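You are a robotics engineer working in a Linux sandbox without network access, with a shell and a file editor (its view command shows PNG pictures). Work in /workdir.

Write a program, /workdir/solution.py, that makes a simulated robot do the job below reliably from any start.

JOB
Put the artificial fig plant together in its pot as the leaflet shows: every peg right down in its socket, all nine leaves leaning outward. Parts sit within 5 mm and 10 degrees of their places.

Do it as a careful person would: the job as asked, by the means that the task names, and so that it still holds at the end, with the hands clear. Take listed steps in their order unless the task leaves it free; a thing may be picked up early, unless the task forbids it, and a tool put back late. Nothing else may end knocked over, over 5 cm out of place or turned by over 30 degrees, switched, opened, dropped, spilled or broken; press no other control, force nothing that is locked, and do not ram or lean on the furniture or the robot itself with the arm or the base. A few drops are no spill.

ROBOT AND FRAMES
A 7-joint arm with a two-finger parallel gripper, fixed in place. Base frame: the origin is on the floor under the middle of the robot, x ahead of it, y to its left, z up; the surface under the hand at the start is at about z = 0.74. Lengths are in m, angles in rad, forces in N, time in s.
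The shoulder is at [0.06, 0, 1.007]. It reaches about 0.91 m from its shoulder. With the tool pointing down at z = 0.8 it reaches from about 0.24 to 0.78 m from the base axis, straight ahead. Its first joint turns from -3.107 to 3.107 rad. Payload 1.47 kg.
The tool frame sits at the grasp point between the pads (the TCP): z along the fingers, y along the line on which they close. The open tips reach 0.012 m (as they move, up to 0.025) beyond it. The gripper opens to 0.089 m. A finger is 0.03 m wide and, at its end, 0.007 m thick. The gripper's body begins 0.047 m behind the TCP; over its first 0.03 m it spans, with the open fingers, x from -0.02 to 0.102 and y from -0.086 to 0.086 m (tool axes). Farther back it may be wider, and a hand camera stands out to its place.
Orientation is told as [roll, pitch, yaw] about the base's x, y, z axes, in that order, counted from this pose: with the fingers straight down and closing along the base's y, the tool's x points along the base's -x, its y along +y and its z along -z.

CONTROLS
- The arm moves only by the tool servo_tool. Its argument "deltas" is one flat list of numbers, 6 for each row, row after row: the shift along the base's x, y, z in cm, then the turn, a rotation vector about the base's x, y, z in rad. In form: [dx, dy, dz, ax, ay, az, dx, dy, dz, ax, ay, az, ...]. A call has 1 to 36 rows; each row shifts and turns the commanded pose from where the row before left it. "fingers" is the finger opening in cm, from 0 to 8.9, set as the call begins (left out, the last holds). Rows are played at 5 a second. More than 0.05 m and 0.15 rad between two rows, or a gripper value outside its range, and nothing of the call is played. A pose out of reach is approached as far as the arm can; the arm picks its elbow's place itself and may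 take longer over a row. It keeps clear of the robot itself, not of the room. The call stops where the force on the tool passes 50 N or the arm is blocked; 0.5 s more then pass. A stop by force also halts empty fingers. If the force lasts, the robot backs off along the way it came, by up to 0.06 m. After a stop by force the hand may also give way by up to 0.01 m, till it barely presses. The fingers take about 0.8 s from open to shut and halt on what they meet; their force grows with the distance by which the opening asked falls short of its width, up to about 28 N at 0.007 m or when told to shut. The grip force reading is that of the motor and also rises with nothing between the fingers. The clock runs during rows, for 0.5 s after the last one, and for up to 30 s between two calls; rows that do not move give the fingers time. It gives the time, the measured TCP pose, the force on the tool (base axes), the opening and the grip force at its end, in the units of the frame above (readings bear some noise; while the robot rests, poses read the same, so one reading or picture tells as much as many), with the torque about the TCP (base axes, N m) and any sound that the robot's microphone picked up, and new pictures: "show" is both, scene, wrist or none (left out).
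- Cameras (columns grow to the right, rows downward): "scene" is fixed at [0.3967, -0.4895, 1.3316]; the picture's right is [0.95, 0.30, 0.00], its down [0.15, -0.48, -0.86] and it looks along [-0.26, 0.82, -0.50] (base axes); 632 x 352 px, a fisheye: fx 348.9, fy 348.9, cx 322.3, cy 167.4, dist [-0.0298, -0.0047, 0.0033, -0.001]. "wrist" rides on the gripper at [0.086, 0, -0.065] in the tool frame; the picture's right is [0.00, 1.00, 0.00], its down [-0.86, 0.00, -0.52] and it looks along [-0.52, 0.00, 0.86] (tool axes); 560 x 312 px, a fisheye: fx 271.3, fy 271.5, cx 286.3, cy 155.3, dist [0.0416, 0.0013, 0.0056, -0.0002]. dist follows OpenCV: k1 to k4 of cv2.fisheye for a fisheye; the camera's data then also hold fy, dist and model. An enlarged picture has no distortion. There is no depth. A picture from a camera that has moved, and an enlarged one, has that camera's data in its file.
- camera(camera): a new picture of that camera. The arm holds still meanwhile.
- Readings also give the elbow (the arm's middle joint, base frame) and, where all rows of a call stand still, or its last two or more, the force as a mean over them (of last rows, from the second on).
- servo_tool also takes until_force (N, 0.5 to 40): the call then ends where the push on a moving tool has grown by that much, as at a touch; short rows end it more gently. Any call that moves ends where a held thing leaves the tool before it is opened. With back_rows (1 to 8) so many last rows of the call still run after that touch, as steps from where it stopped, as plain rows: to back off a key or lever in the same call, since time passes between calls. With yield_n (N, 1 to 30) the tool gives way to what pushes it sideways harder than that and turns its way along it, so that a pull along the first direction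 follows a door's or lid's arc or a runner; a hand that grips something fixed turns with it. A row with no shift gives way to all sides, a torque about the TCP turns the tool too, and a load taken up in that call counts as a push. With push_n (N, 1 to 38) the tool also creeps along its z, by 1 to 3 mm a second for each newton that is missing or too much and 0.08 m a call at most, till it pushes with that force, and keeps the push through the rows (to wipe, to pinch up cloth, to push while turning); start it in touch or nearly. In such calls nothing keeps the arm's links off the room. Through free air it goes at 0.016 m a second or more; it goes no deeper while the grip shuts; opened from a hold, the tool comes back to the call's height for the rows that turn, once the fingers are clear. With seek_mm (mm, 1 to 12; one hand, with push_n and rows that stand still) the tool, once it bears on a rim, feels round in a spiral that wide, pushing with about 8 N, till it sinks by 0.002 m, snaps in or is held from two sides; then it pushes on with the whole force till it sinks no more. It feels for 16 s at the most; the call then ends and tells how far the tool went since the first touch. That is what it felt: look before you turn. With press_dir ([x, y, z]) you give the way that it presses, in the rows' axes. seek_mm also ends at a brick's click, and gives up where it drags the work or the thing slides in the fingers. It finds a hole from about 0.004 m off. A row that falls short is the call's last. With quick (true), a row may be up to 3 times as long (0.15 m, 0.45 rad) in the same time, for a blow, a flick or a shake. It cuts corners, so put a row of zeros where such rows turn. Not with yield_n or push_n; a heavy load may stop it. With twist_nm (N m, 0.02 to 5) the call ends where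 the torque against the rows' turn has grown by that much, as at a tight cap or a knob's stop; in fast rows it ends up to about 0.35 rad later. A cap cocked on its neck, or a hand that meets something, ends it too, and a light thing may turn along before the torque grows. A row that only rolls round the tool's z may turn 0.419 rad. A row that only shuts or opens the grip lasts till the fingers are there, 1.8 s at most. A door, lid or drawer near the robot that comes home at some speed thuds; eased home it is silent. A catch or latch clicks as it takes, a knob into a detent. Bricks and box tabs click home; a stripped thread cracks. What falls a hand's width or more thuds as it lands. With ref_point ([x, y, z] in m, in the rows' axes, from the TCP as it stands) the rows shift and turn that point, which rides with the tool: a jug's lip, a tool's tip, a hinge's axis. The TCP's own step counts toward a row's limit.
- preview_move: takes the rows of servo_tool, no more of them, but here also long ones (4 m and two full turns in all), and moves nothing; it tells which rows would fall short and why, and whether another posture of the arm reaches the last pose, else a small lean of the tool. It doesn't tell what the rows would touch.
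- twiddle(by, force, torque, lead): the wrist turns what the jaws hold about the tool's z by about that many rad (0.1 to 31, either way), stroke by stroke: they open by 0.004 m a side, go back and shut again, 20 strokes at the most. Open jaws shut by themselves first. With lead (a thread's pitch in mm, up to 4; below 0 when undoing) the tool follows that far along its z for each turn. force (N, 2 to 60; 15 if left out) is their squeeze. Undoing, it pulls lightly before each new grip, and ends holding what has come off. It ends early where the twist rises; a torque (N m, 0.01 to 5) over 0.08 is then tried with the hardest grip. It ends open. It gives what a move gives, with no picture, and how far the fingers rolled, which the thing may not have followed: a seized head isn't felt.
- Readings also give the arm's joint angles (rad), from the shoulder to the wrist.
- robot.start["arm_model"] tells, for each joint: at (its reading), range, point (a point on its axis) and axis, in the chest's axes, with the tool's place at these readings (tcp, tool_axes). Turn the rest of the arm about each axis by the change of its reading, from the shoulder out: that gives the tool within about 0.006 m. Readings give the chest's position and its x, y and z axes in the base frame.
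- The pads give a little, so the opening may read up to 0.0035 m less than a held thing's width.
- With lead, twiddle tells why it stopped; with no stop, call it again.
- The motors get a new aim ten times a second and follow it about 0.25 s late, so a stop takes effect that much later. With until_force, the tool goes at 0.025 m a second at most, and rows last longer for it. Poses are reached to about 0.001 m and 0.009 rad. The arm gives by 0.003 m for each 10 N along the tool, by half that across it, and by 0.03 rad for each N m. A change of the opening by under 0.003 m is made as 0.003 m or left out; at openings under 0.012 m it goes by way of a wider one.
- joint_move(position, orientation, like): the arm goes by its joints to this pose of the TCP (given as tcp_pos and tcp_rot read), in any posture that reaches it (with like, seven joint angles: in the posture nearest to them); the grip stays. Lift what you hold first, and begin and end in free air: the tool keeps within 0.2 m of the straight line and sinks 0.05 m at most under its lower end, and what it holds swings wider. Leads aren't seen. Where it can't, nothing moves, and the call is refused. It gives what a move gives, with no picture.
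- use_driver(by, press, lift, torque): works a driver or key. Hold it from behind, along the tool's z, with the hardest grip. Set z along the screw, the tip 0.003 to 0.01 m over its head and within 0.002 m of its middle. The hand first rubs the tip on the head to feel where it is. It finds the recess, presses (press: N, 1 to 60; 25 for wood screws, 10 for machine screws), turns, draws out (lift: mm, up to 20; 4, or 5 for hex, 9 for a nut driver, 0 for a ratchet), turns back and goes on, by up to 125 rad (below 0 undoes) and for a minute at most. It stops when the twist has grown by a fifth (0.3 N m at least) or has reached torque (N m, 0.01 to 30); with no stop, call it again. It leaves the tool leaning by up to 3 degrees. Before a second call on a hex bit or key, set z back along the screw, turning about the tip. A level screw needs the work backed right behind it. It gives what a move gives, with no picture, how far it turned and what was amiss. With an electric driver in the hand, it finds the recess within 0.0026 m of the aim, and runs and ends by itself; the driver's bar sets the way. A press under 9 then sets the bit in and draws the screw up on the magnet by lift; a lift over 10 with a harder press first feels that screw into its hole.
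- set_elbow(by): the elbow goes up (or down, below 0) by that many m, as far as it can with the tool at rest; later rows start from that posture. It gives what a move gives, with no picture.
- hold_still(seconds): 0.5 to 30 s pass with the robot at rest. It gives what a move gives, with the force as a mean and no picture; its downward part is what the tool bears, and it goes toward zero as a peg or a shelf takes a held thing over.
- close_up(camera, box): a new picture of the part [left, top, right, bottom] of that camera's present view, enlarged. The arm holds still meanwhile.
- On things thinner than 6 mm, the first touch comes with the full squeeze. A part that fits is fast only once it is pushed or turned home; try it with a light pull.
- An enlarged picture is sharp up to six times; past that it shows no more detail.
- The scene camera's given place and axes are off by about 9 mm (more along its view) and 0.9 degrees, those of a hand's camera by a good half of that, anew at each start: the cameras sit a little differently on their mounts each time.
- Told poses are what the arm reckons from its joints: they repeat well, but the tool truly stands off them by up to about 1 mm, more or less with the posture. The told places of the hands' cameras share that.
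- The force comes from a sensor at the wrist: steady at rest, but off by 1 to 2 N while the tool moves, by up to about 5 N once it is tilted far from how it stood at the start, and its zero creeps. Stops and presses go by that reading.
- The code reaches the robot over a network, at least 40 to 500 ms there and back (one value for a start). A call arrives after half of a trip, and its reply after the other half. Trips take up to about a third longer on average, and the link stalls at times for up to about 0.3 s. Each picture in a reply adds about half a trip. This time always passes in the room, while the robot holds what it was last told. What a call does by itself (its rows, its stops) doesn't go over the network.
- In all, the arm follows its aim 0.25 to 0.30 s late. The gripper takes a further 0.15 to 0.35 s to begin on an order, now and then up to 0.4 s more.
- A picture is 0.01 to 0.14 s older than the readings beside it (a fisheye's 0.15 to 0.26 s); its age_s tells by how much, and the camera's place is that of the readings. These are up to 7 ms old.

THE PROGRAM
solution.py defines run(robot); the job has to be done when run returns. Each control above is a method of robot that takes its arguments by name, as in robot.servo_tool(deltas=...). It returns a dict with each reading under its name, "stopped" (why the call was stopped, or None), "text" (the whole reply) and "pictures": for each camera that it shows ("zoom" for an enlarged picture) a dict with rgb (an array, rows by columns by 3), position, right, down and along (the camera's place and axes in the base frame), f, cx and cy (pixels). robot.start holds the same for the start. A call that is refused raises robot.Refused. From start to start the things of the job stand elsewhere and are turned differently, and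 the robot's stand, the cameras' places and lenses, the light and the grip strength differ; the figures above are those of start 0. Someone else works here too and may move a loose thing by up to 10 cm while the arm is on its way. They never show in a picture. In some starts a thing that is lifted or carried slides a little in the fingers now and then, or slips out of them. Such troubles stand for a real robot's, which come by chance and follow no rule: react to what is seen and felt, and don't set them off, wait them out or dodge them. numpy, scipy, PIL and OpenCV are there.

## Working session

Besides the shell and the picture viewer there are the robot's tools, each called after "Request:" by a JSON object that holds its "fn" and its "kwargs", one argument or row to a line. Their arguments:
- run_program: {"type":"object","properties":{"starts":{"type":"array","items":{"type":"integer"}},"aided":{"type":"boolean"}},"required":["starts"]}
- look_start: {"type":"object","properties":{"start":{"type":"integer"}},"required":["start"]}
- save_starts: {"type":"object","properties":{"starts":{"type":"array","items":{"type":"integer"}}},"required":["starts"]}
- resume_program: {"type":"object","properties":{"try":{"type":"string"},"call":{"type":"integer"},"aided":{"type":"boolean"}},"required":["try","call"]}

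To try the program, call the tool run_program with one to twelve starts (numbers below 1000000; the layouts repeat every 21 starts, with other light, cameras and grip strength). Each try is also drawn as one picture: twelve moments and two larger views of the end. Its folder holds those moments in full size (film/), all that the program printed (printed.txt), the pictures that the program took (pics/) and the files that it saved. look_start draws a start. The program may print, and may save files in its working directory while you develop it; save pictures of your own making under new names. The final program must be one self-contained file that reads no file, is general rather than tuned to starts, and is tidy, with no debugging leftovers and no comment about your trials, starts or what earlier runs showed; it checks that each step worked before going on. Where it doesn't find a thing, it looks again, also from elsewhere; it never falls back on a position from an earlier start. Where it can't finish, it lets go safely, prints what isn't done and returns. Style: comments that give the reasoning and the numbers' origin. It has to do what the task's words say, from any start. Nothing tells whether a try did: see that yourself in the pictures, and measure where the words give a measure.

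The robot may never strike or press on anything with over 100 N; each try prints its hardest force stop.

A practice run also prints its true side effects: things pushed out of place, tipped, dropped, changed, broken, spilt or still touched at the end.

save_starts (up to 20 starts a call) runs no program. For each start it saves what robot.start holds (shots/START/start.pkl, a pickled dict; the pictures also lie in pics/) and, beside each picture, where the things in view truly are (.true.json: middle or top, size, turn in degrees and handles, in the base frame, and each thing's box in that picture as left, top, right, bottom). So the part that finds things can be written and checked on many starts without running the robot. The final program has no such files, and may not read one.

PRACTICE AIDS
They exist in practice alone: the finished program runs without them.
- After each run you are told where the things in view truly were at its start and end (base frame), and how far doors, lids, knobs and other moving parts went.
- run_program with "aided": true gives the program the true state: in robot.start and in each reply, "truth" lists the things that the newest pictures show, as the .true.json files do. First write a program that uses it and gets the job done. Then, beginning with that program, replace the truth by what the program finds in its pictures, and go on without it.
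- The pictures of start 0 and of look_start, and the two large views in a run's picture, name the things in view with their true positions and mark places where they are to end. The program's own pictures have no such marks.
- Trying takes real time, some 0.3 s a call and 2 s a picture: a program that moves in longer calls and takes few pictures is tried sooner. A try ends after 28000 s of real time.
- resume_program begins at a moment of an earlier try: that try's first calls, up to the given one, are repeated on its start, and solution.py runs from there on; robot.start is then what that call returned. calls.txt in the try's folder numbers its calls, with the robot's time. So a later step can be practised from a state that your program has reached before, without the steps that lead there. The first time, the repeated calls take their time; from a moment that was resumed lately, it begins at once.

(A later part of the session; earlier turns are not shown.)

View /workdir/tmp/a.png

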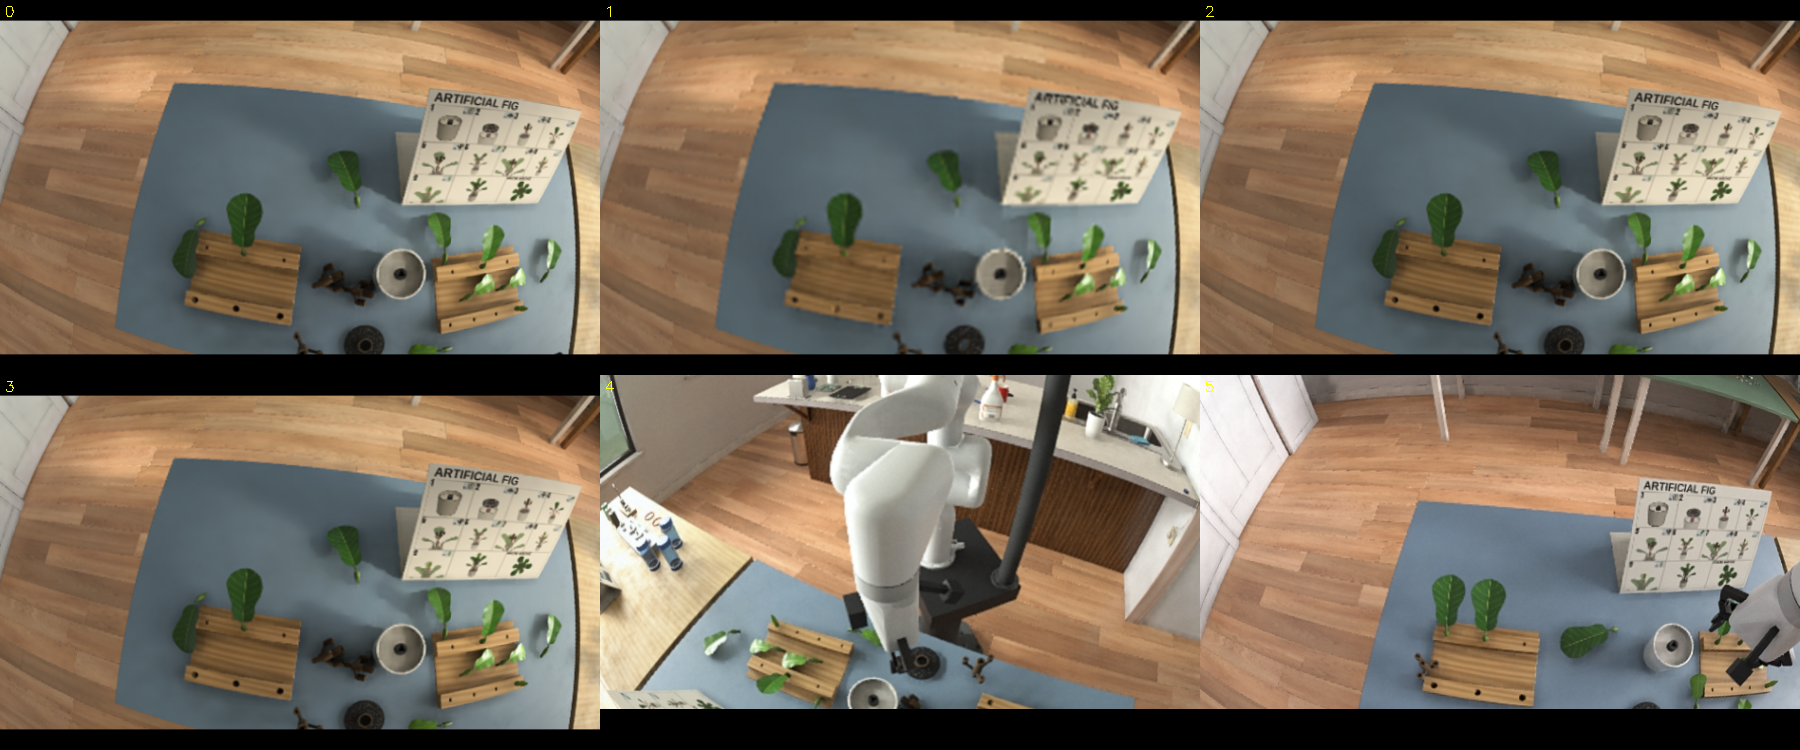

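```bash
cd /workdir && ls -la . src dev tmp runs && wc -l src/*.py && cat src/a_geom.py
```

```text
.:
total 72
drwxr-xr-x  9 agent agent  4096 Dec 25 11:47 .
drwxr-xr-x 22 root  root   4096 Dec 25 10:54 ..
drwxr-xr-x  2 agent agent  4096 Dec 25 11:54 dev
drwxr-xr-x  2 agent agent  4096 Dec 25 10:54 pics
drwxr-xr-x 23 agent agent  4096 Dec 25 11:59 runs
drwxr-xr-x 22 agent agent  4096 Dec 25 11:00 shots
-rw-r--r--  1 agent agent 36631 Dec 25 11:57 solution.py
drwxr-xr-x  2 agent agent  4096 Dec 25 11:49 src
drwxr-xr-x  3 agent agent  4096 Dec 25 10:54 start0
drwxr-xr-x  2 agent agent  4096 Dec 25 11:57 tmp

dev:
total 92
drwxr-xr-x 2 agent agent  4096 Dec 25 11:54 .
drwxr-xr-x 9 agent agent  4096 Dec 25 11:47 ..
-rw-r--r-- 1 agent agent  1588 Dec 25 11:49 aid.py
-rw-r--r-- 1 agent agent  4568 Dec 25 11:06 base.py
-rw-r--r-- 1 agent agent   270 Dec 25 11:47 build.py
-rw-r--r-- 1 agent agent  8469 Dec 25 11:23 eng.py
-rw-r--r-- 1 agent agent 34006 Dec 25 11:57 lib.py
-rw-r--r-- 1 agent agent  4080 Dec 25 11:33 models.py
-rw-r--r-- 1 agent agent  1141 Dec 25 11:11 mont.py
-rw-r--r-- 1 agent agent  4005 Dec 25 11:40 parts.py
-rw-r--r-- 1 agent agent   430 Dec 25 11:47 viz.py
-rw-r--r-- 1 agent agent   457 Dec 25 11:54 vm.py

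runs:
total 92
drwxr-xr-x 23 agent agent 4096 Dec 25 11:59 .
drwxr-xr-x  9 agent agent 4096 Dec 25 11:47 ..
drwxr-xr-x  3 agent agent 4096 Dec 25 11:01 002_start1
drwxr-xr-x  4 agent agent 4096 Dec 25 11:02 003_start0
drwxr-xr-x  4 agent agent 4096 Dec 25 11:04 004_start0
drwxr-xr-x  4 agent agent 4096 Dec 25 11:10 005_start0
drwxr-xr-x  4 agent agent 4096 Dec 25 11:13 006_start1
drwxr-xr-x  4 agent agent 4096 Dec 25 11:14 006_start12
drwxr-xr-x  4 agent agent 4096 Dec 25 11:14 006_start7
drwxr-xr-x  4 agent agent 4096 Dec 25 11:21 007_start0
drwxr-xr-x  4 agent agent 4096 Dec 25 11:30 008_start0
drwxr-xr-x  4 agent agent 4096 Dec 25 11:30 008_start12
drwxr-xr-x  4 agent agent 4096 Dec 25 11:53 009_start1
drwxr-xr-x  4 agent agent 4096 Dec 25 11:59 010_start21
drwxr-xr-x  4 agent agent 4096 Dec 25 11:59 010_start22
drwxr-xr-x  4 agent agent 4096 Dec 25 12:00 010_start23
drwxr-xr-x  4 agent agent 4096 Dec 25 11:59 010_start24
drwxr-xr-x  4 agent agent 4096 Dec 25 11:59 010_start25
drwxr-xr-x  4 agent agent 4096 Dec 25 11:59 010_start26
drwxr-xr-x  4 agent agent 4096 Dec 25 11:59 010_start27
drwxr-xr-x  4 agent agent 4096 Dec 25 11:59 010_start28
drwxr-xr-x  4 agent agent 4096 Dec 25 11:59 010_start29
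drwxr-xr-x  4 agent agent 4096 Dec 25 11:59 010_start30

src:
total 48
drwxr-xr-x 2 agent agent  4096 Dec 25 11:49 .
drwxr-xr-x 9 agent agent  4096 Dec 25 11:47 ..
-rw-r--r-- 1 agent agent 15578 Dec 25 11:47 a_geom.py
-rw-r--r-- 1 agent agent  9510 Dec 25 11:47 b_sight.py
-rw-r--r-- 1 agent agent  8918 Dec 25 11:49 c_arm.py

tmp:
total 12832
drwxr-xr-x 2 agent agent    4096 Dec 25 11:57 .
drwxr-xr-x 9 agent agent    4096 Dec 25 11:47 ..
-rw-r--r-- 1 agent agent 1532901 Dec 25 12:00 a.png
-rw-r--r-- 1 agent agent 1775126 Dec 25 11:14 b.png
-rw-r--r-- 1 agent agent 2063413 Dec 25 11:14 c.png
-rw-r--r-- 1 agent agent 2370560 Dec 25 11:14 d.png
-rw-r--r-- 1 agent agent    5693 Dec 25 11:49 e1.py
-rw-r--r-- 1 agent agent    1033 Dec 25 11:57 e2.py
-rw-r--r-- 1 agent agent    1947 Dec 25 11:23 f1.py
-rw-r--r-- 1 agent agent    2425 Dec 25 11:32 f2.py
-rw-r--r-- 1 agent agent    3877 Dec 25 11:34 f3.py
-rw-r--r-- 1 agent agent    1958 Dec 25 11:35 f4.py
-rw-r--r-- 1 agent agent    2505 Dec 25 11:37 f5.py
-rw-r--r-- 1 agent agent     777 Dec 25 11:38 f6.py
-rw-r--r-- 1 agent agent     823 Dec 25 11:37 g1.py
-rw-r--r-- 1 agent agent 3131599 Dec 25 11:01 m0.png
-rw-r--r-- 1 agent agent 2129701 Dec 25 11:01 m1.png
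-rw-r--r-- 1 agent agent    5004 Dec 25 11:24 p1.pkl
-rw-r--r-- 1 agent agent   12185 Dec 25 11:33 p2.pkl
-rw-r--r-- 1 agent agent    9636 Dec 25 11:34 p3.pkl
-rw-r--r-- 1 agent agent   14937 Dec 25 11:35 p4.pkl
-rw-r--r-- 1 agent agent     980 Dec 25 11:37 p5.pkl
-rw-r--r-- 1 agent agent    1492 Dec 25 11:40 s1.py
-rw-r--r-- 1 agent agent     594 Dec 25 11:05 st.py
-rw-r--r-- 1 agent agent     584 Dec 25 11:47 t1.py
-rw-r--r-- 1 agent agent     529 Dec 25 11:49 t2.py
-rw-r--r-- 1 agent agent    1185 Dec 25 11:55 t3.py
-rw-r--r-- 1 agent agent     490 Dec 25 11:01 tab.py
  356 src/a_geom.py
  181 src/b_sight.py
  183 src/c_arm.py
  720 total
import cv2
import numpy as np
from scipy import ndimage
from scipy.spatial import cKDTree
from scipy.spatial.transform import Rotation

MM = 1e-3
DEG = np.pi / 180
UP = np.array([0.0, 0.0, 1.0])
DOWN = np.diag([-1.0, 1.0, -1.0])  # the tool's axes at roll = pitch = yaw = 0


# ---------------------------------------------------------------- rigid motions (4 x 4 matrices, metres)

def pose(R=np.eye(3), p=(0, 0, 0)):
    T = np.eye(4)
    T[:3, :3], T[:3, 3] = R, p
    return T


def rot(vector):
    return cv2.Rodrigues(np.asarray(vector, float))[0]


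def rotvec(R):
    return Rotation.from_matrix(R).as_rotvec()


def shift(x=0.0, y=0.0, z=0.0):
    return pose(p=(x, y, z))


def turn(x=0.0, y=0.0, z=0.0):
    return pose(rot((x, y, z)))


def twist(six):
    return pose(rot(six[3:]), six[:3])


def inv(T):
    return pose(T[:3, :3].T, -T[:3, :3].T @ T[:3, 3])


def apply(T, X):
    return X @ T[:3, :3].T + T[:3, 3]


def norm(v):
    return np.linalg.norm(v, axis=-1)


def unit(v):
    return v / (norm(v)[..., None] + 1e-18)


def wrap(angle):
    return (angle + np.pi) % (2 * np.pi) - np.pi


def bearing(v):
    return np.arctan2(v[1], v[0])


def apart(A, B):
    """Distance and angle between two poses."""
    return norm(A[:3, 3] - B[:3, 3]), norm(rotvec(A[:3, :3] @ B[:3, :3].T))


def lean(T):
    """Angle between a pose's z and the vertical."""
    return np.arccos(np.clip(T[2, 2], -1, 1))


# ---------------------------------------------------------------- meshes (built in millimetres)
# A piece is a grid of points: rings one after another (closed), or an open sheet.

def circle(r, n=24):
    a = np.arange(n) * 2 * np.pi / n
    return r * np.c_[np.cos(a), np.sin(a)]


def polygon(corners, n=24):
    c = np.array(corners, float)
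    f = np.arange(n // len(c))[:, None] / (n // len(c))
    return np.concatenate([a + (b - a) * f for a, b in zip(c, np.roll(c, -1, 0))])


def oblong(a, b, n=24):
    return np.roll(polygon([(a / 2, b / 2), (-a / 2, b / 2), (-a / 2, -b / 2), (a / 2, -b / 2)], n), n // 8, 0)


def loft(rings, T=np.eye(4)):
    return apply(T, np.array([np.c_[xy, np.full(len(xy), z)] for xy, z in rings])), True


def lathe(profile, n=24):
    return loft([(circle(max(r, 0.01), n), z) for r, z in profile])


def prism(xy, z0, z1, T=np.eye(4)):
    middle = xy.mean(0) + (xy - xy.mean(0)) * 0.001
    return loft([(middle, z0), (xy, z0), (xy, z1), (middle, z1)], T)


def block(x0, x1, y0, y1, z0, z1):
    return prism(np.array([(x0, y0), (x1, y0), (x1, y1), (x0, y1)], float), z0, z1)


def tube(path, n=12):
    """A round bar along points (x, z, radius) of the xz plane."""
    path = np.array(path, float)
    c = circle(1, n)
    rings = [np.c_[x + r * c[:, 0] * tz, r * c[:, 1], z - r * c[:, 0] * tx]
             for (x, z, r), (tx, tz) in zip(path, unit(np.gradient(path[:, :2], axis=0)))]
    ends = [g.mean(0) + (g - g.mean(0)) * 0.01 for g in (rings[0], rings[-1])]
    return np.array(ends[:1] + rings + ends[1:]), True


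class Shape:
    """A mesh that can tell its outline as seen from any point, and give points spread over its surface."""

    def __init__(self, pieces):
        tris, edges, normals, tri_piece, edge_piece = [], [], [], [], []
        for k, (G, closed) in enumerate(pieces):
            G = (np.concatenate([G, G[:, :1]], 1) if closed else G) * MM
            a, b, c, d = G[:-1, :-1], G[:-1, 1:], G[1:, 1:], G[1:, :-1]
            tris += [np.stack([a, b, c], 2).reshape(-1, 3, 3), np.stack([a, c, d], 2).reshape(-1, 3, 3)]
            tri_piece += [k] * (2 * len(tris[-1]))
            n = unit(np.cross(c - a, d - b))
            rows = np.concatenate([n[:1] * 0, n, n[:1] * 0])
            cols = np.concatenate([n[:, -1:], n] if closed else [n[:, :1] * 0, n, n[:, :1] * 0], 1)
            m = cols.shape[1] - 1
            for A, B, n1, n2 in ((G[:, :-1], G[:, 1:], rows[:-1], rows[1:]),
                                 (G[:-1, :m], G[1:, :m], cols[:, :-1], cols[:, 1:])):
                edges.append(np.stack([A, B], 2).reshape(-1, 2, 3))
                normals.append(np.stack([n1, n2], 2).reshape(-1, 2, 3))
                edge_piece += [k] * len(edges[-1])
        self.tris, self.edges, self.normals = map(np.concatenate, (tris, edges, normals))
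        self.tri_piece, self.edge_piece = np.array(tri_piece), np.array(edge_piece)
        sheet = np.array([not closed for _, closed in pieces])
        self.two_sided = sheet[self.tri_piece]
        self.tri_normal = np.cross(self.tris[:, 1] - self.tris[:, 0], self.tris[:, 2] - self.tris[:, 0])
        border = (norm(self.normals) == 0).any(1)
        self.rim = border & sheet[self.edge_piece]
        self.crease = ((self.normals[:, 0] * self.normals[:, 1]).sum(1) < 0.6) & ~border & ~sheet[self.edge_piece]
        self.usable = np.ones(len(self.edges), bool)
        self.corners = np.unique(self.tris.reshape(-1, 3).round(5), axis=0)
        self.middle = (self.corners.min(0) + self.corners.max(0)) / 2
        self.radius = norm(self.corners - self.middle).max()
        self.clouds = {}

    def facing(self, eye):
        return self.tris[(((eye - self.tris[:, 0]) * self.tri_normal).sum(1) > 1e-10) | self.two_sided]

    def outline(self, eye, count):
        """Evenly spaced points on silhouettes and creases: places, directions, silhouette or not, piece."""
        side = np.einsum('ijk,ik->ij', self.normals, eye - self.edges.mean(1))
        silhouette = (side[:, 0] * side[:, 1] < 0) | self.rim
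        i = np.flatnonzero((silhouette | self.crease & (side > 0).any(1)) & self.usable)
        step = self.edges[i, 1] - self.edges[i, 0]
        ends = np.cumsum(norm(step))
        t = (np.arange(count) + 0.5) * ends[-1] / count
        j = np.searchsorted(ends, t)
        along = unit(step[j])
        return self.edges[i[j], 1] - along * (ends[j] - t)[:, None], along, silhouette[i[j]], self.edge_piece[i[j]]

    def cloud(self, gap, without=()):
        """Surface points about `gap` apart, leaving out the pieces named."""
        if (gap, without) not in self.clouds:
            tris = self.tris[~np.isin(self.tri_piece, without)]
            cuts = np.ceil(norm(tris - np.roll(tris, 1, 1)).max(1) / gap).astype(int) + 1
            points = []
            for n in np.unique(cuts):
                share = np.array([(i, j, n - i - j) for i in range(n + 1) for j in range(n + 1 - i)]) / n
                points.append((share @ tris[cuts == n]).reshape(-1, 3))
            self.clouds[gap, without] = thinned(np.concatenate(points), gap)
        return self.clouds[gap, without]


def thinned(X, gap):
    cell = np.round(X / gap).astype(np.int64)
    return X[np.unique((cell[:, 0] * 8192 + cell[:, 1]) * 8192 + cell[:, 2], return_index=True)[1]]


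# ---------------------------------------------------------------- the kit
# Sizes in mm, measured by fitting these meshes to enlarged pictures from several sides. A part's origin is the
# shoulder over its peg and z is the peg's axis; x points to a corner of a three-sided key, or to a leaf's blade.

SIZES = ('large', 'medium', 'small')
LENGTHS = ('long', 'medium', 'short')
POT_RIM, POT_FLOOR, POT_BOSS = 87.5, 71.4, 88.5
TRUNK_HEIGHT = (64.5, 56.0, 47.45)
TRUNK_RADIUS = (10.38, 9.65, 8.94)
CUP_RADIUS = (35.0, 30.0, 25.0)  # how far the three leaf cups stand from the trunk's axis
CUP_BEARING = (60, 0, 60)        # the keys make the tiers alternate
CUP_BELOW_TOP = 16.0
TRUNK_PEG, LEAF_PEG, BUD_PEG = 19.4, 14.9, 17.0
COLLAR_RADIUS, COLLAR_HEIGHT = 6.15, 13.95
PLATE, RAIL = 5.0, 26.0          # heights of a stem holder's floor and of its two rails


def trunk_shape(k):
    """Pieces: body, peg, then cup and branch three times."""
    H, r = TRUNK_HEIGHT[k], TRUNK_RADIUS[k]
    hole = (polygon(circle(8.68, 3)), polygon(circle(7.38, 3)), circle(4.1))[k]
    flat, corner = ((4.76, 7.04), (4.18, 6.13), (3.56, 5.25))[k]
    half = (2 * flat - corner) / np.sqrt(3)
    key = np.concatenate([np.array([[corner, -half], [corner, half]]) @ rot(UP * 120 * j * DEG)[:2, :2].T
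                          for j in range(3)])
    pieces = [loft([(circle(0.01), 0), (circle(r - 0.9), 0), (circle(r - 0.3), 0.6), (circle(r), H - 0.6),
                    (circle(r - 0.6), H), (hole, H), (hole, H - 20), (hole * 0.001, H - 20)]),
              loft([(key * 0.001, -TRUNK_PEG), (key * 0.84, -TRUNK_PEG), (key, 1.2 - TRUNK_PEG), (key, 0)])]
    z, slot = H - CUP_BELOW_TOP, oblong(8.2, 5.2)
    cup = loft([(circle(0.01), z - 21.1), (circle(6.2), z - 21.1), (circle(7.42), z - 15.6), (circle(7.42), z - 0.6),
                (circle(6.82), z), (slot, z), (slot, z - 15), (slot * 0.001, z - 15)], shift(CUP_RADIUS[k]))
    branch = tube([(6, (12.3, 5.4, 5.2)[k], 3.77), (CUP_RADIUS[k] - 2, (28, 19.5, 10.9)[k], 3.77)])
    for j in range(3):
        T = turn(z=(CUP_BEARING[k] + 120 * j) * DEG)
        pieces += [(apply(T, cup[0]), True), (apply(T, branch[0]), True)]
    return Shape(pieces)


def blade_grid(k):
    """Right edge, midrib and left edge of a blade at 17 stations. The midrib's slope falls evenly along it."""
    first, last, length, width = ((43.3, 12.9, 118, 76.3), (55.2, 25.1, 93.9, 60.8), (65.3, 35.45, 69.9, 45.3))[k]
    s = np.array([0, 3, 8, 14, 21, 28, 35, 43, 51, 59, 67, 75, 82, 89, 94, 98, 100]) / 100
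    half = np.array([41, 287, 492, 581, 649, 640, 636, 722, 838, 924, 981, 979, 882, 755, 536, 310, 57]) * width / 2000
    curl = np.array([3, 61, 122, 129, 104, 98, 132, 175, 153, 132, 191, 236, 177, 106, 78, 49, 10]) * width / 2000
    slope = (first + (last - first) * s) * DEG
    t = np.c_[np.cos(slope), np.sin(slope)]
    rib = (9.78, 25.88) + np.r_[[[0, 0]], np.cumsum((t[1:] + t[:-1]) / 2 * np.diff(s)[:, None], 0)] * length
    edge = rib + np.c_[-t[:, 1], t[:, 0]] * curl[:, None]
    return np.stack([np.c_[xz[:, 0], side * half, xz[:, 1]] for side, xz in ((-1, edge), (0, rib), (1, edge))], 1)


def leaf_shape(k):
    """Pieces: collar, peg, stalk, blade."""
    blade, peg = blade_grid(k), oblong(8, 5, 8)
    end = blade[2, 1]
    return Shape([lathe([(0, 0), (COLLAR_RADIUS, 0), (COLLAR_RADIUS, COLLAR_HEIGHT), (2.92, 18.06), (0, 18.06)]),
                  loft([(peg * 0.001, -LEAF_PEG), (oblong(6, 3.76, 8), -LEAF_PEG), (peg, 1.32 - LEAF_PEG), (peg, 0)]),
                  tube([(0.26, 17.6, 2.54), (1.09, 20.63, 2.45), (3.05, 22.2, 2.35), (9.81, 25.91, 1.91),
                        (end[0] + 0.5, end[2] - 1.3, 1.45)]),
                  (blade, False)])


def bud_shape():
    """Pieces: collar with bud, peg."""
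    return Shape([lathe([(0, 0), (6.5, 0), (6.5, 12.4), (5, 15.4), (5.63, 18), (6.96, 22), (7.35, 26), (7.11, 31),
                         (5.93, 37), (4.05, 44), (1.98, 50), (0.3, 54.6)]),
                  lathe([(0, -BUD_PEG), (3.2, -BUD_PEG), (3.9, 1 - BUD_PEG), (3.9, 0)])])


def pot_shape():
    """Pieces: pot, boss. The origin is on the table."""
    hole = polygon(circle(9.79, 3))
    return Shape([lathe([(0, 0), (42.7, 0), (52.07, POT_RIM - 1), (51.07, POT_RIM), (48.46, POT_RIM),
                         (48, POT_RIM - 1), (47, POT_FLOOR), (1, POT_FLOOR)], 48),
                  loft([(circle(11.93), POT_FLOOR), (circle(11.93), POT_BOSS - 1.1), (circle(10.83), POT_BOSS),
                        (hole, POT_BOSS), (hole, POT_BOSS - 17), (hole * 0.001, POT_BOSS - 17)])])


def gravel_shape():
    """Pieces: collar, disc. The origin is on its underside."""
    return Shape([lathe([(17.05, 6), (17.05, 15.64), (12.67, 15.64), (12.67, 0)], 32),
                  lathe([(12.67, 0), (45.3, 0), (45.3, 6), (17.05, 6)], 48)])


def holder_shape():
    """x points from the near rail to the far one."""
    return Shape([block(-90, 90, -120, 120, 0, PLATE), block(-90, -56, -120, 120, PLATE, RAIL),
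                  block(33, 67, -120, 120, PLATE, RAIL)])


def leaflet_shape():
    """A tent card with its ridge along y."""
    return Shape([(np.array([[(x, -210, 0), (x, 210, 0)], [(0, -210, 265), (0, 210, 265)]], float), False)
                  for x in (-96, 96)])


# ---------------------------------------------------------------- the hand (mm, tool axes; measured in the same way)

def finger_shape():
    """Pad, plate and rib of the finger on the +y side; the origin is the middle of its tip's inner edge."""
    def slab(half, z0, z1, r, y0, y1):
        arc = circle(r, 12)[:4]
        side = np.r_[arc[::-1] * (1, -1) + (half - r, z0 + r), arc + (half - r, z1 - r)]
        return prism(np.r_[side, side[::-1] * (-1, 1)], -y1, -y0, turn(x=np.pi / 2))

    shape = Shape([slab(14.7, -38.7, -1.35, 2.8, 0, 2.05), slab(15.95, -40, 0, 3.95, 2.05, 7),
                   block(-7.9, 7.9, 7, 13, -40, -10.3)])
    shape.usable = (shape.edge_piece == 0) | (shape.edges[:, :, 2].max(1) > -30 * MM)  # the rest runs into the links
    return shape


def tip_reach(opening):
    """How far the tips stand beyond the TCP: the fingers swing on links 55 mm long."""
    return (np.sqrt(55 ** 2 - (opening / 2 / MM - 8.94) ** 2) - 29.67) * MM


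def hand_gaps(X, opening):
    """Distances of points (tool axes) from the fingers and from the rest of the hand; negative inside."""
    h, t = opening / 2 / MM, tip_reach(opening) / MM
    x, y, z = X[..., 0] / MM, np.abs(X[..., 1]) / MM, X[..., 2] / MM

    def box(x0, x1, y0, y1, z0, z1, r=0.0, x=x, z=z):
        a, c = np.maximum(x0 + r - x, x - x1 + r), np.maximum(z0 + r - z, z - z1 + r)
        d = np.hypot(np.maximum(a, 0), np.maximum(c, 0)) + np.minimum(np.maximum(a, c), 0) - r
        b = np.maximum(y0 - y, y - y1)
        return np.hypot(np.maximum(d, 0), np.maximum(b, 0)) + np.minimum(np.maximum(d, b), 0)

    u, v = (x - 92) * 0.856 + (z + 79) * 0.517, (z + 79) * 0.856 - (x - 92) * 0.517  # the camera's own axes
    fingers = np.minimum.reduce([box(-14.7, 14.7, h, h + 4, t - 39, t - 1.3, 2.8),
                                 box(-16, 16, h + 2, h + 7, t - 45, t, 4), box(-8, 8, h + 7, h + 13, t - 45, t - 10)])
    rest = np.minimum.reduce([box(-15, 15, h + 2, h + 17, -70, t - 39), box(-9, 9, h, h + 33, -80, t - 50),  # links
                              box(-7, 7, h, min(h + 53, 87), -85, t - 58),
                              box(-20, 25, -51, 51, -80, -46), box(-30, 33, -51, 51, -120, -80),            # body
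                              box(-42, 42, -53, 53, -260, -120), box(-58, 0, -18, 18, -117, -79),
                              box(-13, 13, -13, 13, -13, 13, x=u, z=v), box(-70, 0, -6, 6, -14, 0, x=u, z=v)])
    return fingers * MM, rest * MM


FINGER = finger_shape()


class Thing:
    """Something in the room: its kind, its size (0 to 2, where there are three), its mesh and its pose."""
    BUILD = dict(pot=pot_shape, gravel=gravel_shape, trunk=trunk_shape, leaf=leaf_shape, bud=bud_shape,
                 holder=holder_shape, leaflet=leaflet_shape)
    shapes = {}

    def __init__(self, kind, size=None, T=None):
        if (kind, size) not in self.shapes:
            self.shapes[kind, size] = self.BUILD[kind](*(() if size is None else (size,)))
        self.kind, self.size, self.T = kind, size, T

    @property
    def shape(self):
        return self.shapes[self.kind, self.size]

    @property
    def name(self):
        if self.size is None:
            return 'gravel bed' if self.kind == 'gravel' else self.kind
        return '%s %s' % ((SIZES if self.kind == 'leaf' else LENGTHS)[self.size], self.kind)

    @property
    def middle(self):
        return apply(self.T, self.shape.middle)

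    def at(self, T):
        return Thing(self.kind, self.size, T)

    def cloud(self, gap, without=()):
        return apply(self.T, self.shape.cloud(gap, without))
```

```bash
cd /workdir && cat src/b_sight.py
```

```text
# ---------------------------------------------------------------- pictures and outline fitting

# Where the wrist camera is said to sit on the tool. It is truly some millimetres off; see Hand.calibrate.
MOUNT = pose(rot((0, -31.13 * DEG, 0)) @ rot((0, 0, np.pi / 2)), (0.086, 0, -0.065))


def sample(image, u):
    return cv2.remap(image, u[..., 0].astype(np.float32), u[..., 1].astype(np.float32), cv2.INTER_LINEAR,
                     borderMode=cv2.BORDER_REPLICATE)


class View:
    """A wrist picture with its lens, the camera's pose and the opening of the fingers that show in it."""

    def __init__(self, picture, opening, error):
        u, _, v = np.linalg.svd(np.array([picture['right'], picture['down'], picture['along']]).T)
        self.told = pose(u @ v, picture['position'])
        self.tool = self.told @ inv(MOUNT)
        self.T = self.told @ error
        self.opening = opening
        self.f = np.array([picture['f'], picture.get('fy', picture['f'])])
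        self.centre = np.array([picture['cx'], picture['cy']])
        self.dist = picture.get('dist')
        self.rgb = np.asarray(picture['rgb'])[..., :3]
        self.size = np.array(self.rgb.shape[1::-1])
        # The square root gives edges in the shade about as much weight as those in the light.
        self.soft = cv2.GaussianBlur(np.sqrt(self.rgb.astype(np.float32) / 255), (0, 0), 0.8)

    def pixels(self, X):
        """Camera axes to pixels."""
        if self.dist is None:
            return X[..., :2] / np.maximum(X[..., 2:], 1e-4) * self.f + self.centre
        r = np.hypot(X[..., 0], X[..., 1]) + 1e-12
        t = np.arctan2(r, X[..., 2])
        k, t2 = self.dist, t * t
        bent = t * (1 + t2 * (k[0] + t2 * (k[1] + t2 * (k[2] + t2 * k[3]))))
        return X[..., :2] * (bent / r)[..., None] * self.f + self.centre

    def project(self, X):
        return self.pixels(apply(inv(self.T), X))

    def shows(self, u, margin=3):
        return ((u > margin) & (u < self.size - 1 - margin)).all(-1)

    def fingers(self):
        """The poses of the two fingers in the tool's axes."""
        return [turn(z=a) @ shift(0, self.opening / 2, tip_reach(self.opening)) for a in (0, np.pi)]

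    def screen(self, things):
        """Triangles (camera axes) of the fingers and of these things: what may stand in front of an edge."""
        placed = [(FINGER, self.tool @ F) for F in self.fingers()] + [(t.shape, t.T) for t in things]
        return np.concatenate([apply(inv(self.T) @ T, shape.facing(apply(inv(T), self.T[:3, 3])))
                               for shape, T in placed])


def hidden(X, tris):
    """Which points lie behind a triangle (all in camera axes)."""
    tris = tris[(tris[:, :, 2] > 0.003).all(1)]
    flat, spots = tris[..., :2] / tris[..., 2:], X[:, :2] / np.maximum(X[:, 2:], 1e-4)
    tris = tris[((flat.max(1) >= spots.min(0)) & (flat.min(1) <= spots.max(0))).all(1)]
    a, b, c = tris[:, 0], tris[:, 1], tris[:, 2]
    normal = np.cross(b - a, c - a)
    depth = (normal * a).sum(1)
    rays = X.astype(np.float32)

    def along(v):
        return rays @ (v * np.sign(depth)[:, None]).astype(np.float32).T

    within = (along(np.cross(a, b)) > 0) & (along(np.cross(b, c)) > 0) & (along(np.cross(c, a)) > 0)
    nearly = (1 - 0.3 * MM / norm(X))[:, None].astype(np.float32)  # an edge does not hide itself
    return (within & (along(normal) * nearly > np.abs(depth).astype(np.float32))).any(1)


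class Trace:
    """A mesh's visible outline in one view, with the picture's edges that lie across it within `reach`."""
    PEAKS = 5

    def __init__(self, view, shape, C, screen, reach, count):
        eye = inv(C)[:3, 3]
        points, along, silhouette, piece = shape.outline(eye, count)
        X = apply(C, points)
        keep = view.shows(view.pixels(X)) & (X[:, 2] > 0.01)
        if keep.any():
            keep[keep] = ~hidden(X[keep], np.concatenate([apply(C, shape.facing(eye)), screen]))
        self.view, self.points, self.silhouette, self.piece = view, points[keep], silhouette[keep], piece[keep]
        if not keep.any():
            return
        X = X[keep]
        self.u = view.pixels(X)
        tangent = unit(view.pixels(X + along[keep] @ C[:3, :3].T * 1e-4) - self.u)
        self.normal = np.c_[-tangent[:, 1], tangent[:, 0]]
        self.pixel = norm(X) / view.f[0]  # metres per pixel
        span = int(np.clip(reach / np.median(self.pixel), 3, 90)) + 2
        s = np.arange(-span, span + 1.0)
        line = self.u[:, None] + self.normal[:, None] * s[:, None]
        profile = sum(sample(view.soft, line + tangent[:, None] * aside) for aside in (-1.5, 0, 1.5)) / 3
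        slope = norm(profile[:, 2:] - profile[:, :-2])
        peak = np.where((slope[:, 1:-1] >= slope[:, :-2]) & (slope[:, 1:-1] > slope[:, 2:]), slope[:, 1:-1], 0)
        j = np.argsort(-peak, axis=1)[:, :self.PEAKS]
        a, b, c = (np.take_along_axis(slope, j + k, 1) for k in range(3))
        between = np.clip(0.5 * (a - c) / np.minimum(a - 2 * b + c, -1e-9), -1, 1)
        self.offset = (s[j + 2] + between) * self.pixel[:, None]
        # Grain gives slopes of about 0.01; a clear edge 0.04 and more.
        height = np.take_along_axis(peak, j, 1)
        self.weight = np.clip((height - 0.012) / 0.03, 0, 1) * (0.6 + 0.4 * np.minimum(height / 0.15, 1))

    def hits(self):
        """For each point, whether an edge lies on it (to a pixel and the mesh's own 0.15 mm)."""
        return ((np.abs(self.offset) < self.pixel[:, None] + 0.15 * MM) & (self.weight > 0.1)).any(1)


def align(links, sigma, reach, starts=60, count=700):
    """Finds the parameters that lay meshes on the edges in pictures.

    links: (view, shape, place, screen), where place(x) gives the mesh's pose in the camera's axes.
    sigma: how far each parameter may be from zero. reach: how far an outline may be from its edge at first.
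    Each round shares every outline point out among the edges near it and solves for x, with a narrowing
    sense of "near". The first round sets out from many guesses, as wood grain and veins make false edges.
    Returns x and the traces at x.
    """
    random = np.random.default_rng(0)
    sigma = np.asarray(sigma, float)
    x = np.zeros(len(sigma))
    reaches = [reach] + [r for r in (reach / 2, 2.5 * MM, 1 * MM) if r < 0.7 * reach and r <= max(reach / 2, MM)]
    for reach in reaches + [0]:
        traces = [(Trace(view, shape, place(x), screen, reach, count), place) for view, shape, place, screen in links]
        traces = [(t, place) for t, place in traces if len(t.points)]
        if not traces or not reach:
            break
        J = np.concatenate([np.stack([
            ((t.view.pixels(apply(place(x + step), t.points)) - t.u) * t.normal).sum(1) * t.pixel * 1e3
            for step in np.diag(sigma) * 1e-3], 1) for t, place in traces])
        offset, weight, pixel = (np.concatenate([getattr(t, name) for t, _ in traces])
                                 for name in ('offset', 'weight', 'pixel'))
        floor = 0.5 * pixel + 0.05 * MM
        z = random.normal(size=(starts, len(x)))
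        z *= np.minimum(1, 0.6 * reach / (np.sqrt(((z @ J.T) ** 2).mean(1)) + 1e-9))[:, None]
        z[0] = 0
        pairs = (J[:, :, None] * J[:, None]).reshape(len(J), -1)
        for near in np.geomspace(reach / (4 if starts > 1 else 2.5), reach / 12, 7):
            spread = np.maximum(near, floor)
            miss = (offset - (z @ J.T)[..., None]) / spread[:, None]
            share = weight * np.exp(-0.5 * np.minimum(miss * miss, 60))
            # Neighbouring points err together, so about one in ten counts as a measurement.
            trust = 0.1 / (share.sum(2) + 0.2) / (0.5 * spread + 0.5 * floor) ** 2
            A = ((trust * share.sum(2)) @ pairs).reshape(len(z), len(x), len(x)) + np.eye(len(x))
            z = np.linalg.solve(A, ((trust * (share * offset).sum(2)) @ J - x / sigma)[..., None])[..., 0]
        score = share.max(2).sum(1) - 0.003 * len(J) * ((z + x / sigma) ** 2).sum(1)
        x = x + z[score.argmax()] * sigma
        starts = max(1, starts // 8)
    return x, [t for t, _ in traces]


def agreement(traces, pieces=None):
    """The share of the visible silhouette that lies on an edge; too little in sight counts as none."""
    hits = [t.hits()[t.silhouette & (True if pieces is None else np.isin(t.piece, pieces))] for t in traces]
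    return sum(h.sum() for h in hits) / max(sum(map(len, hits)), 25)


def fit(thing, views, others, sigma, reach, pivot=None, **how):
    """Moves a thing's pose onto its outline in the views, and returns the agreement.

    sigma: shifts (mm) and turns (degrees) that are likely, along and about the axes of `pivot` (a pose in
    the thing's axes; its middle if left out).
    """
    pivot = pose(p=thing.shape.middle) if pivot is None else pivot
    before, after = thing.T @ pivot, inv(pivot)
    others = [t for t in others if t is not thing and t.T is not None]
    links = [(view, thing.shape, lambda x, C=inv(view.T) @ before: C @ twist(x) @ after,
              view.screen([t for t in others if may_hide(t, thing, view)])) for view in views]
    x, thing.traces = align(links, np.multiply(sigma, [MM] * 3 + [DEG] * 3), reach, **how)
    thing.T = before @ twist(x) @ after
    return agreement(thing.traces)


def may_hide(front, back, view):
    a, b = front.middle - view.T[:3, 3], back.middle - view.T[:3, 3]
    nearest = b * np.clip(a @ b / (b @ b), 0, 1)
    return norm(a - nearest) < front.shape.radius + back.shape.radius
```

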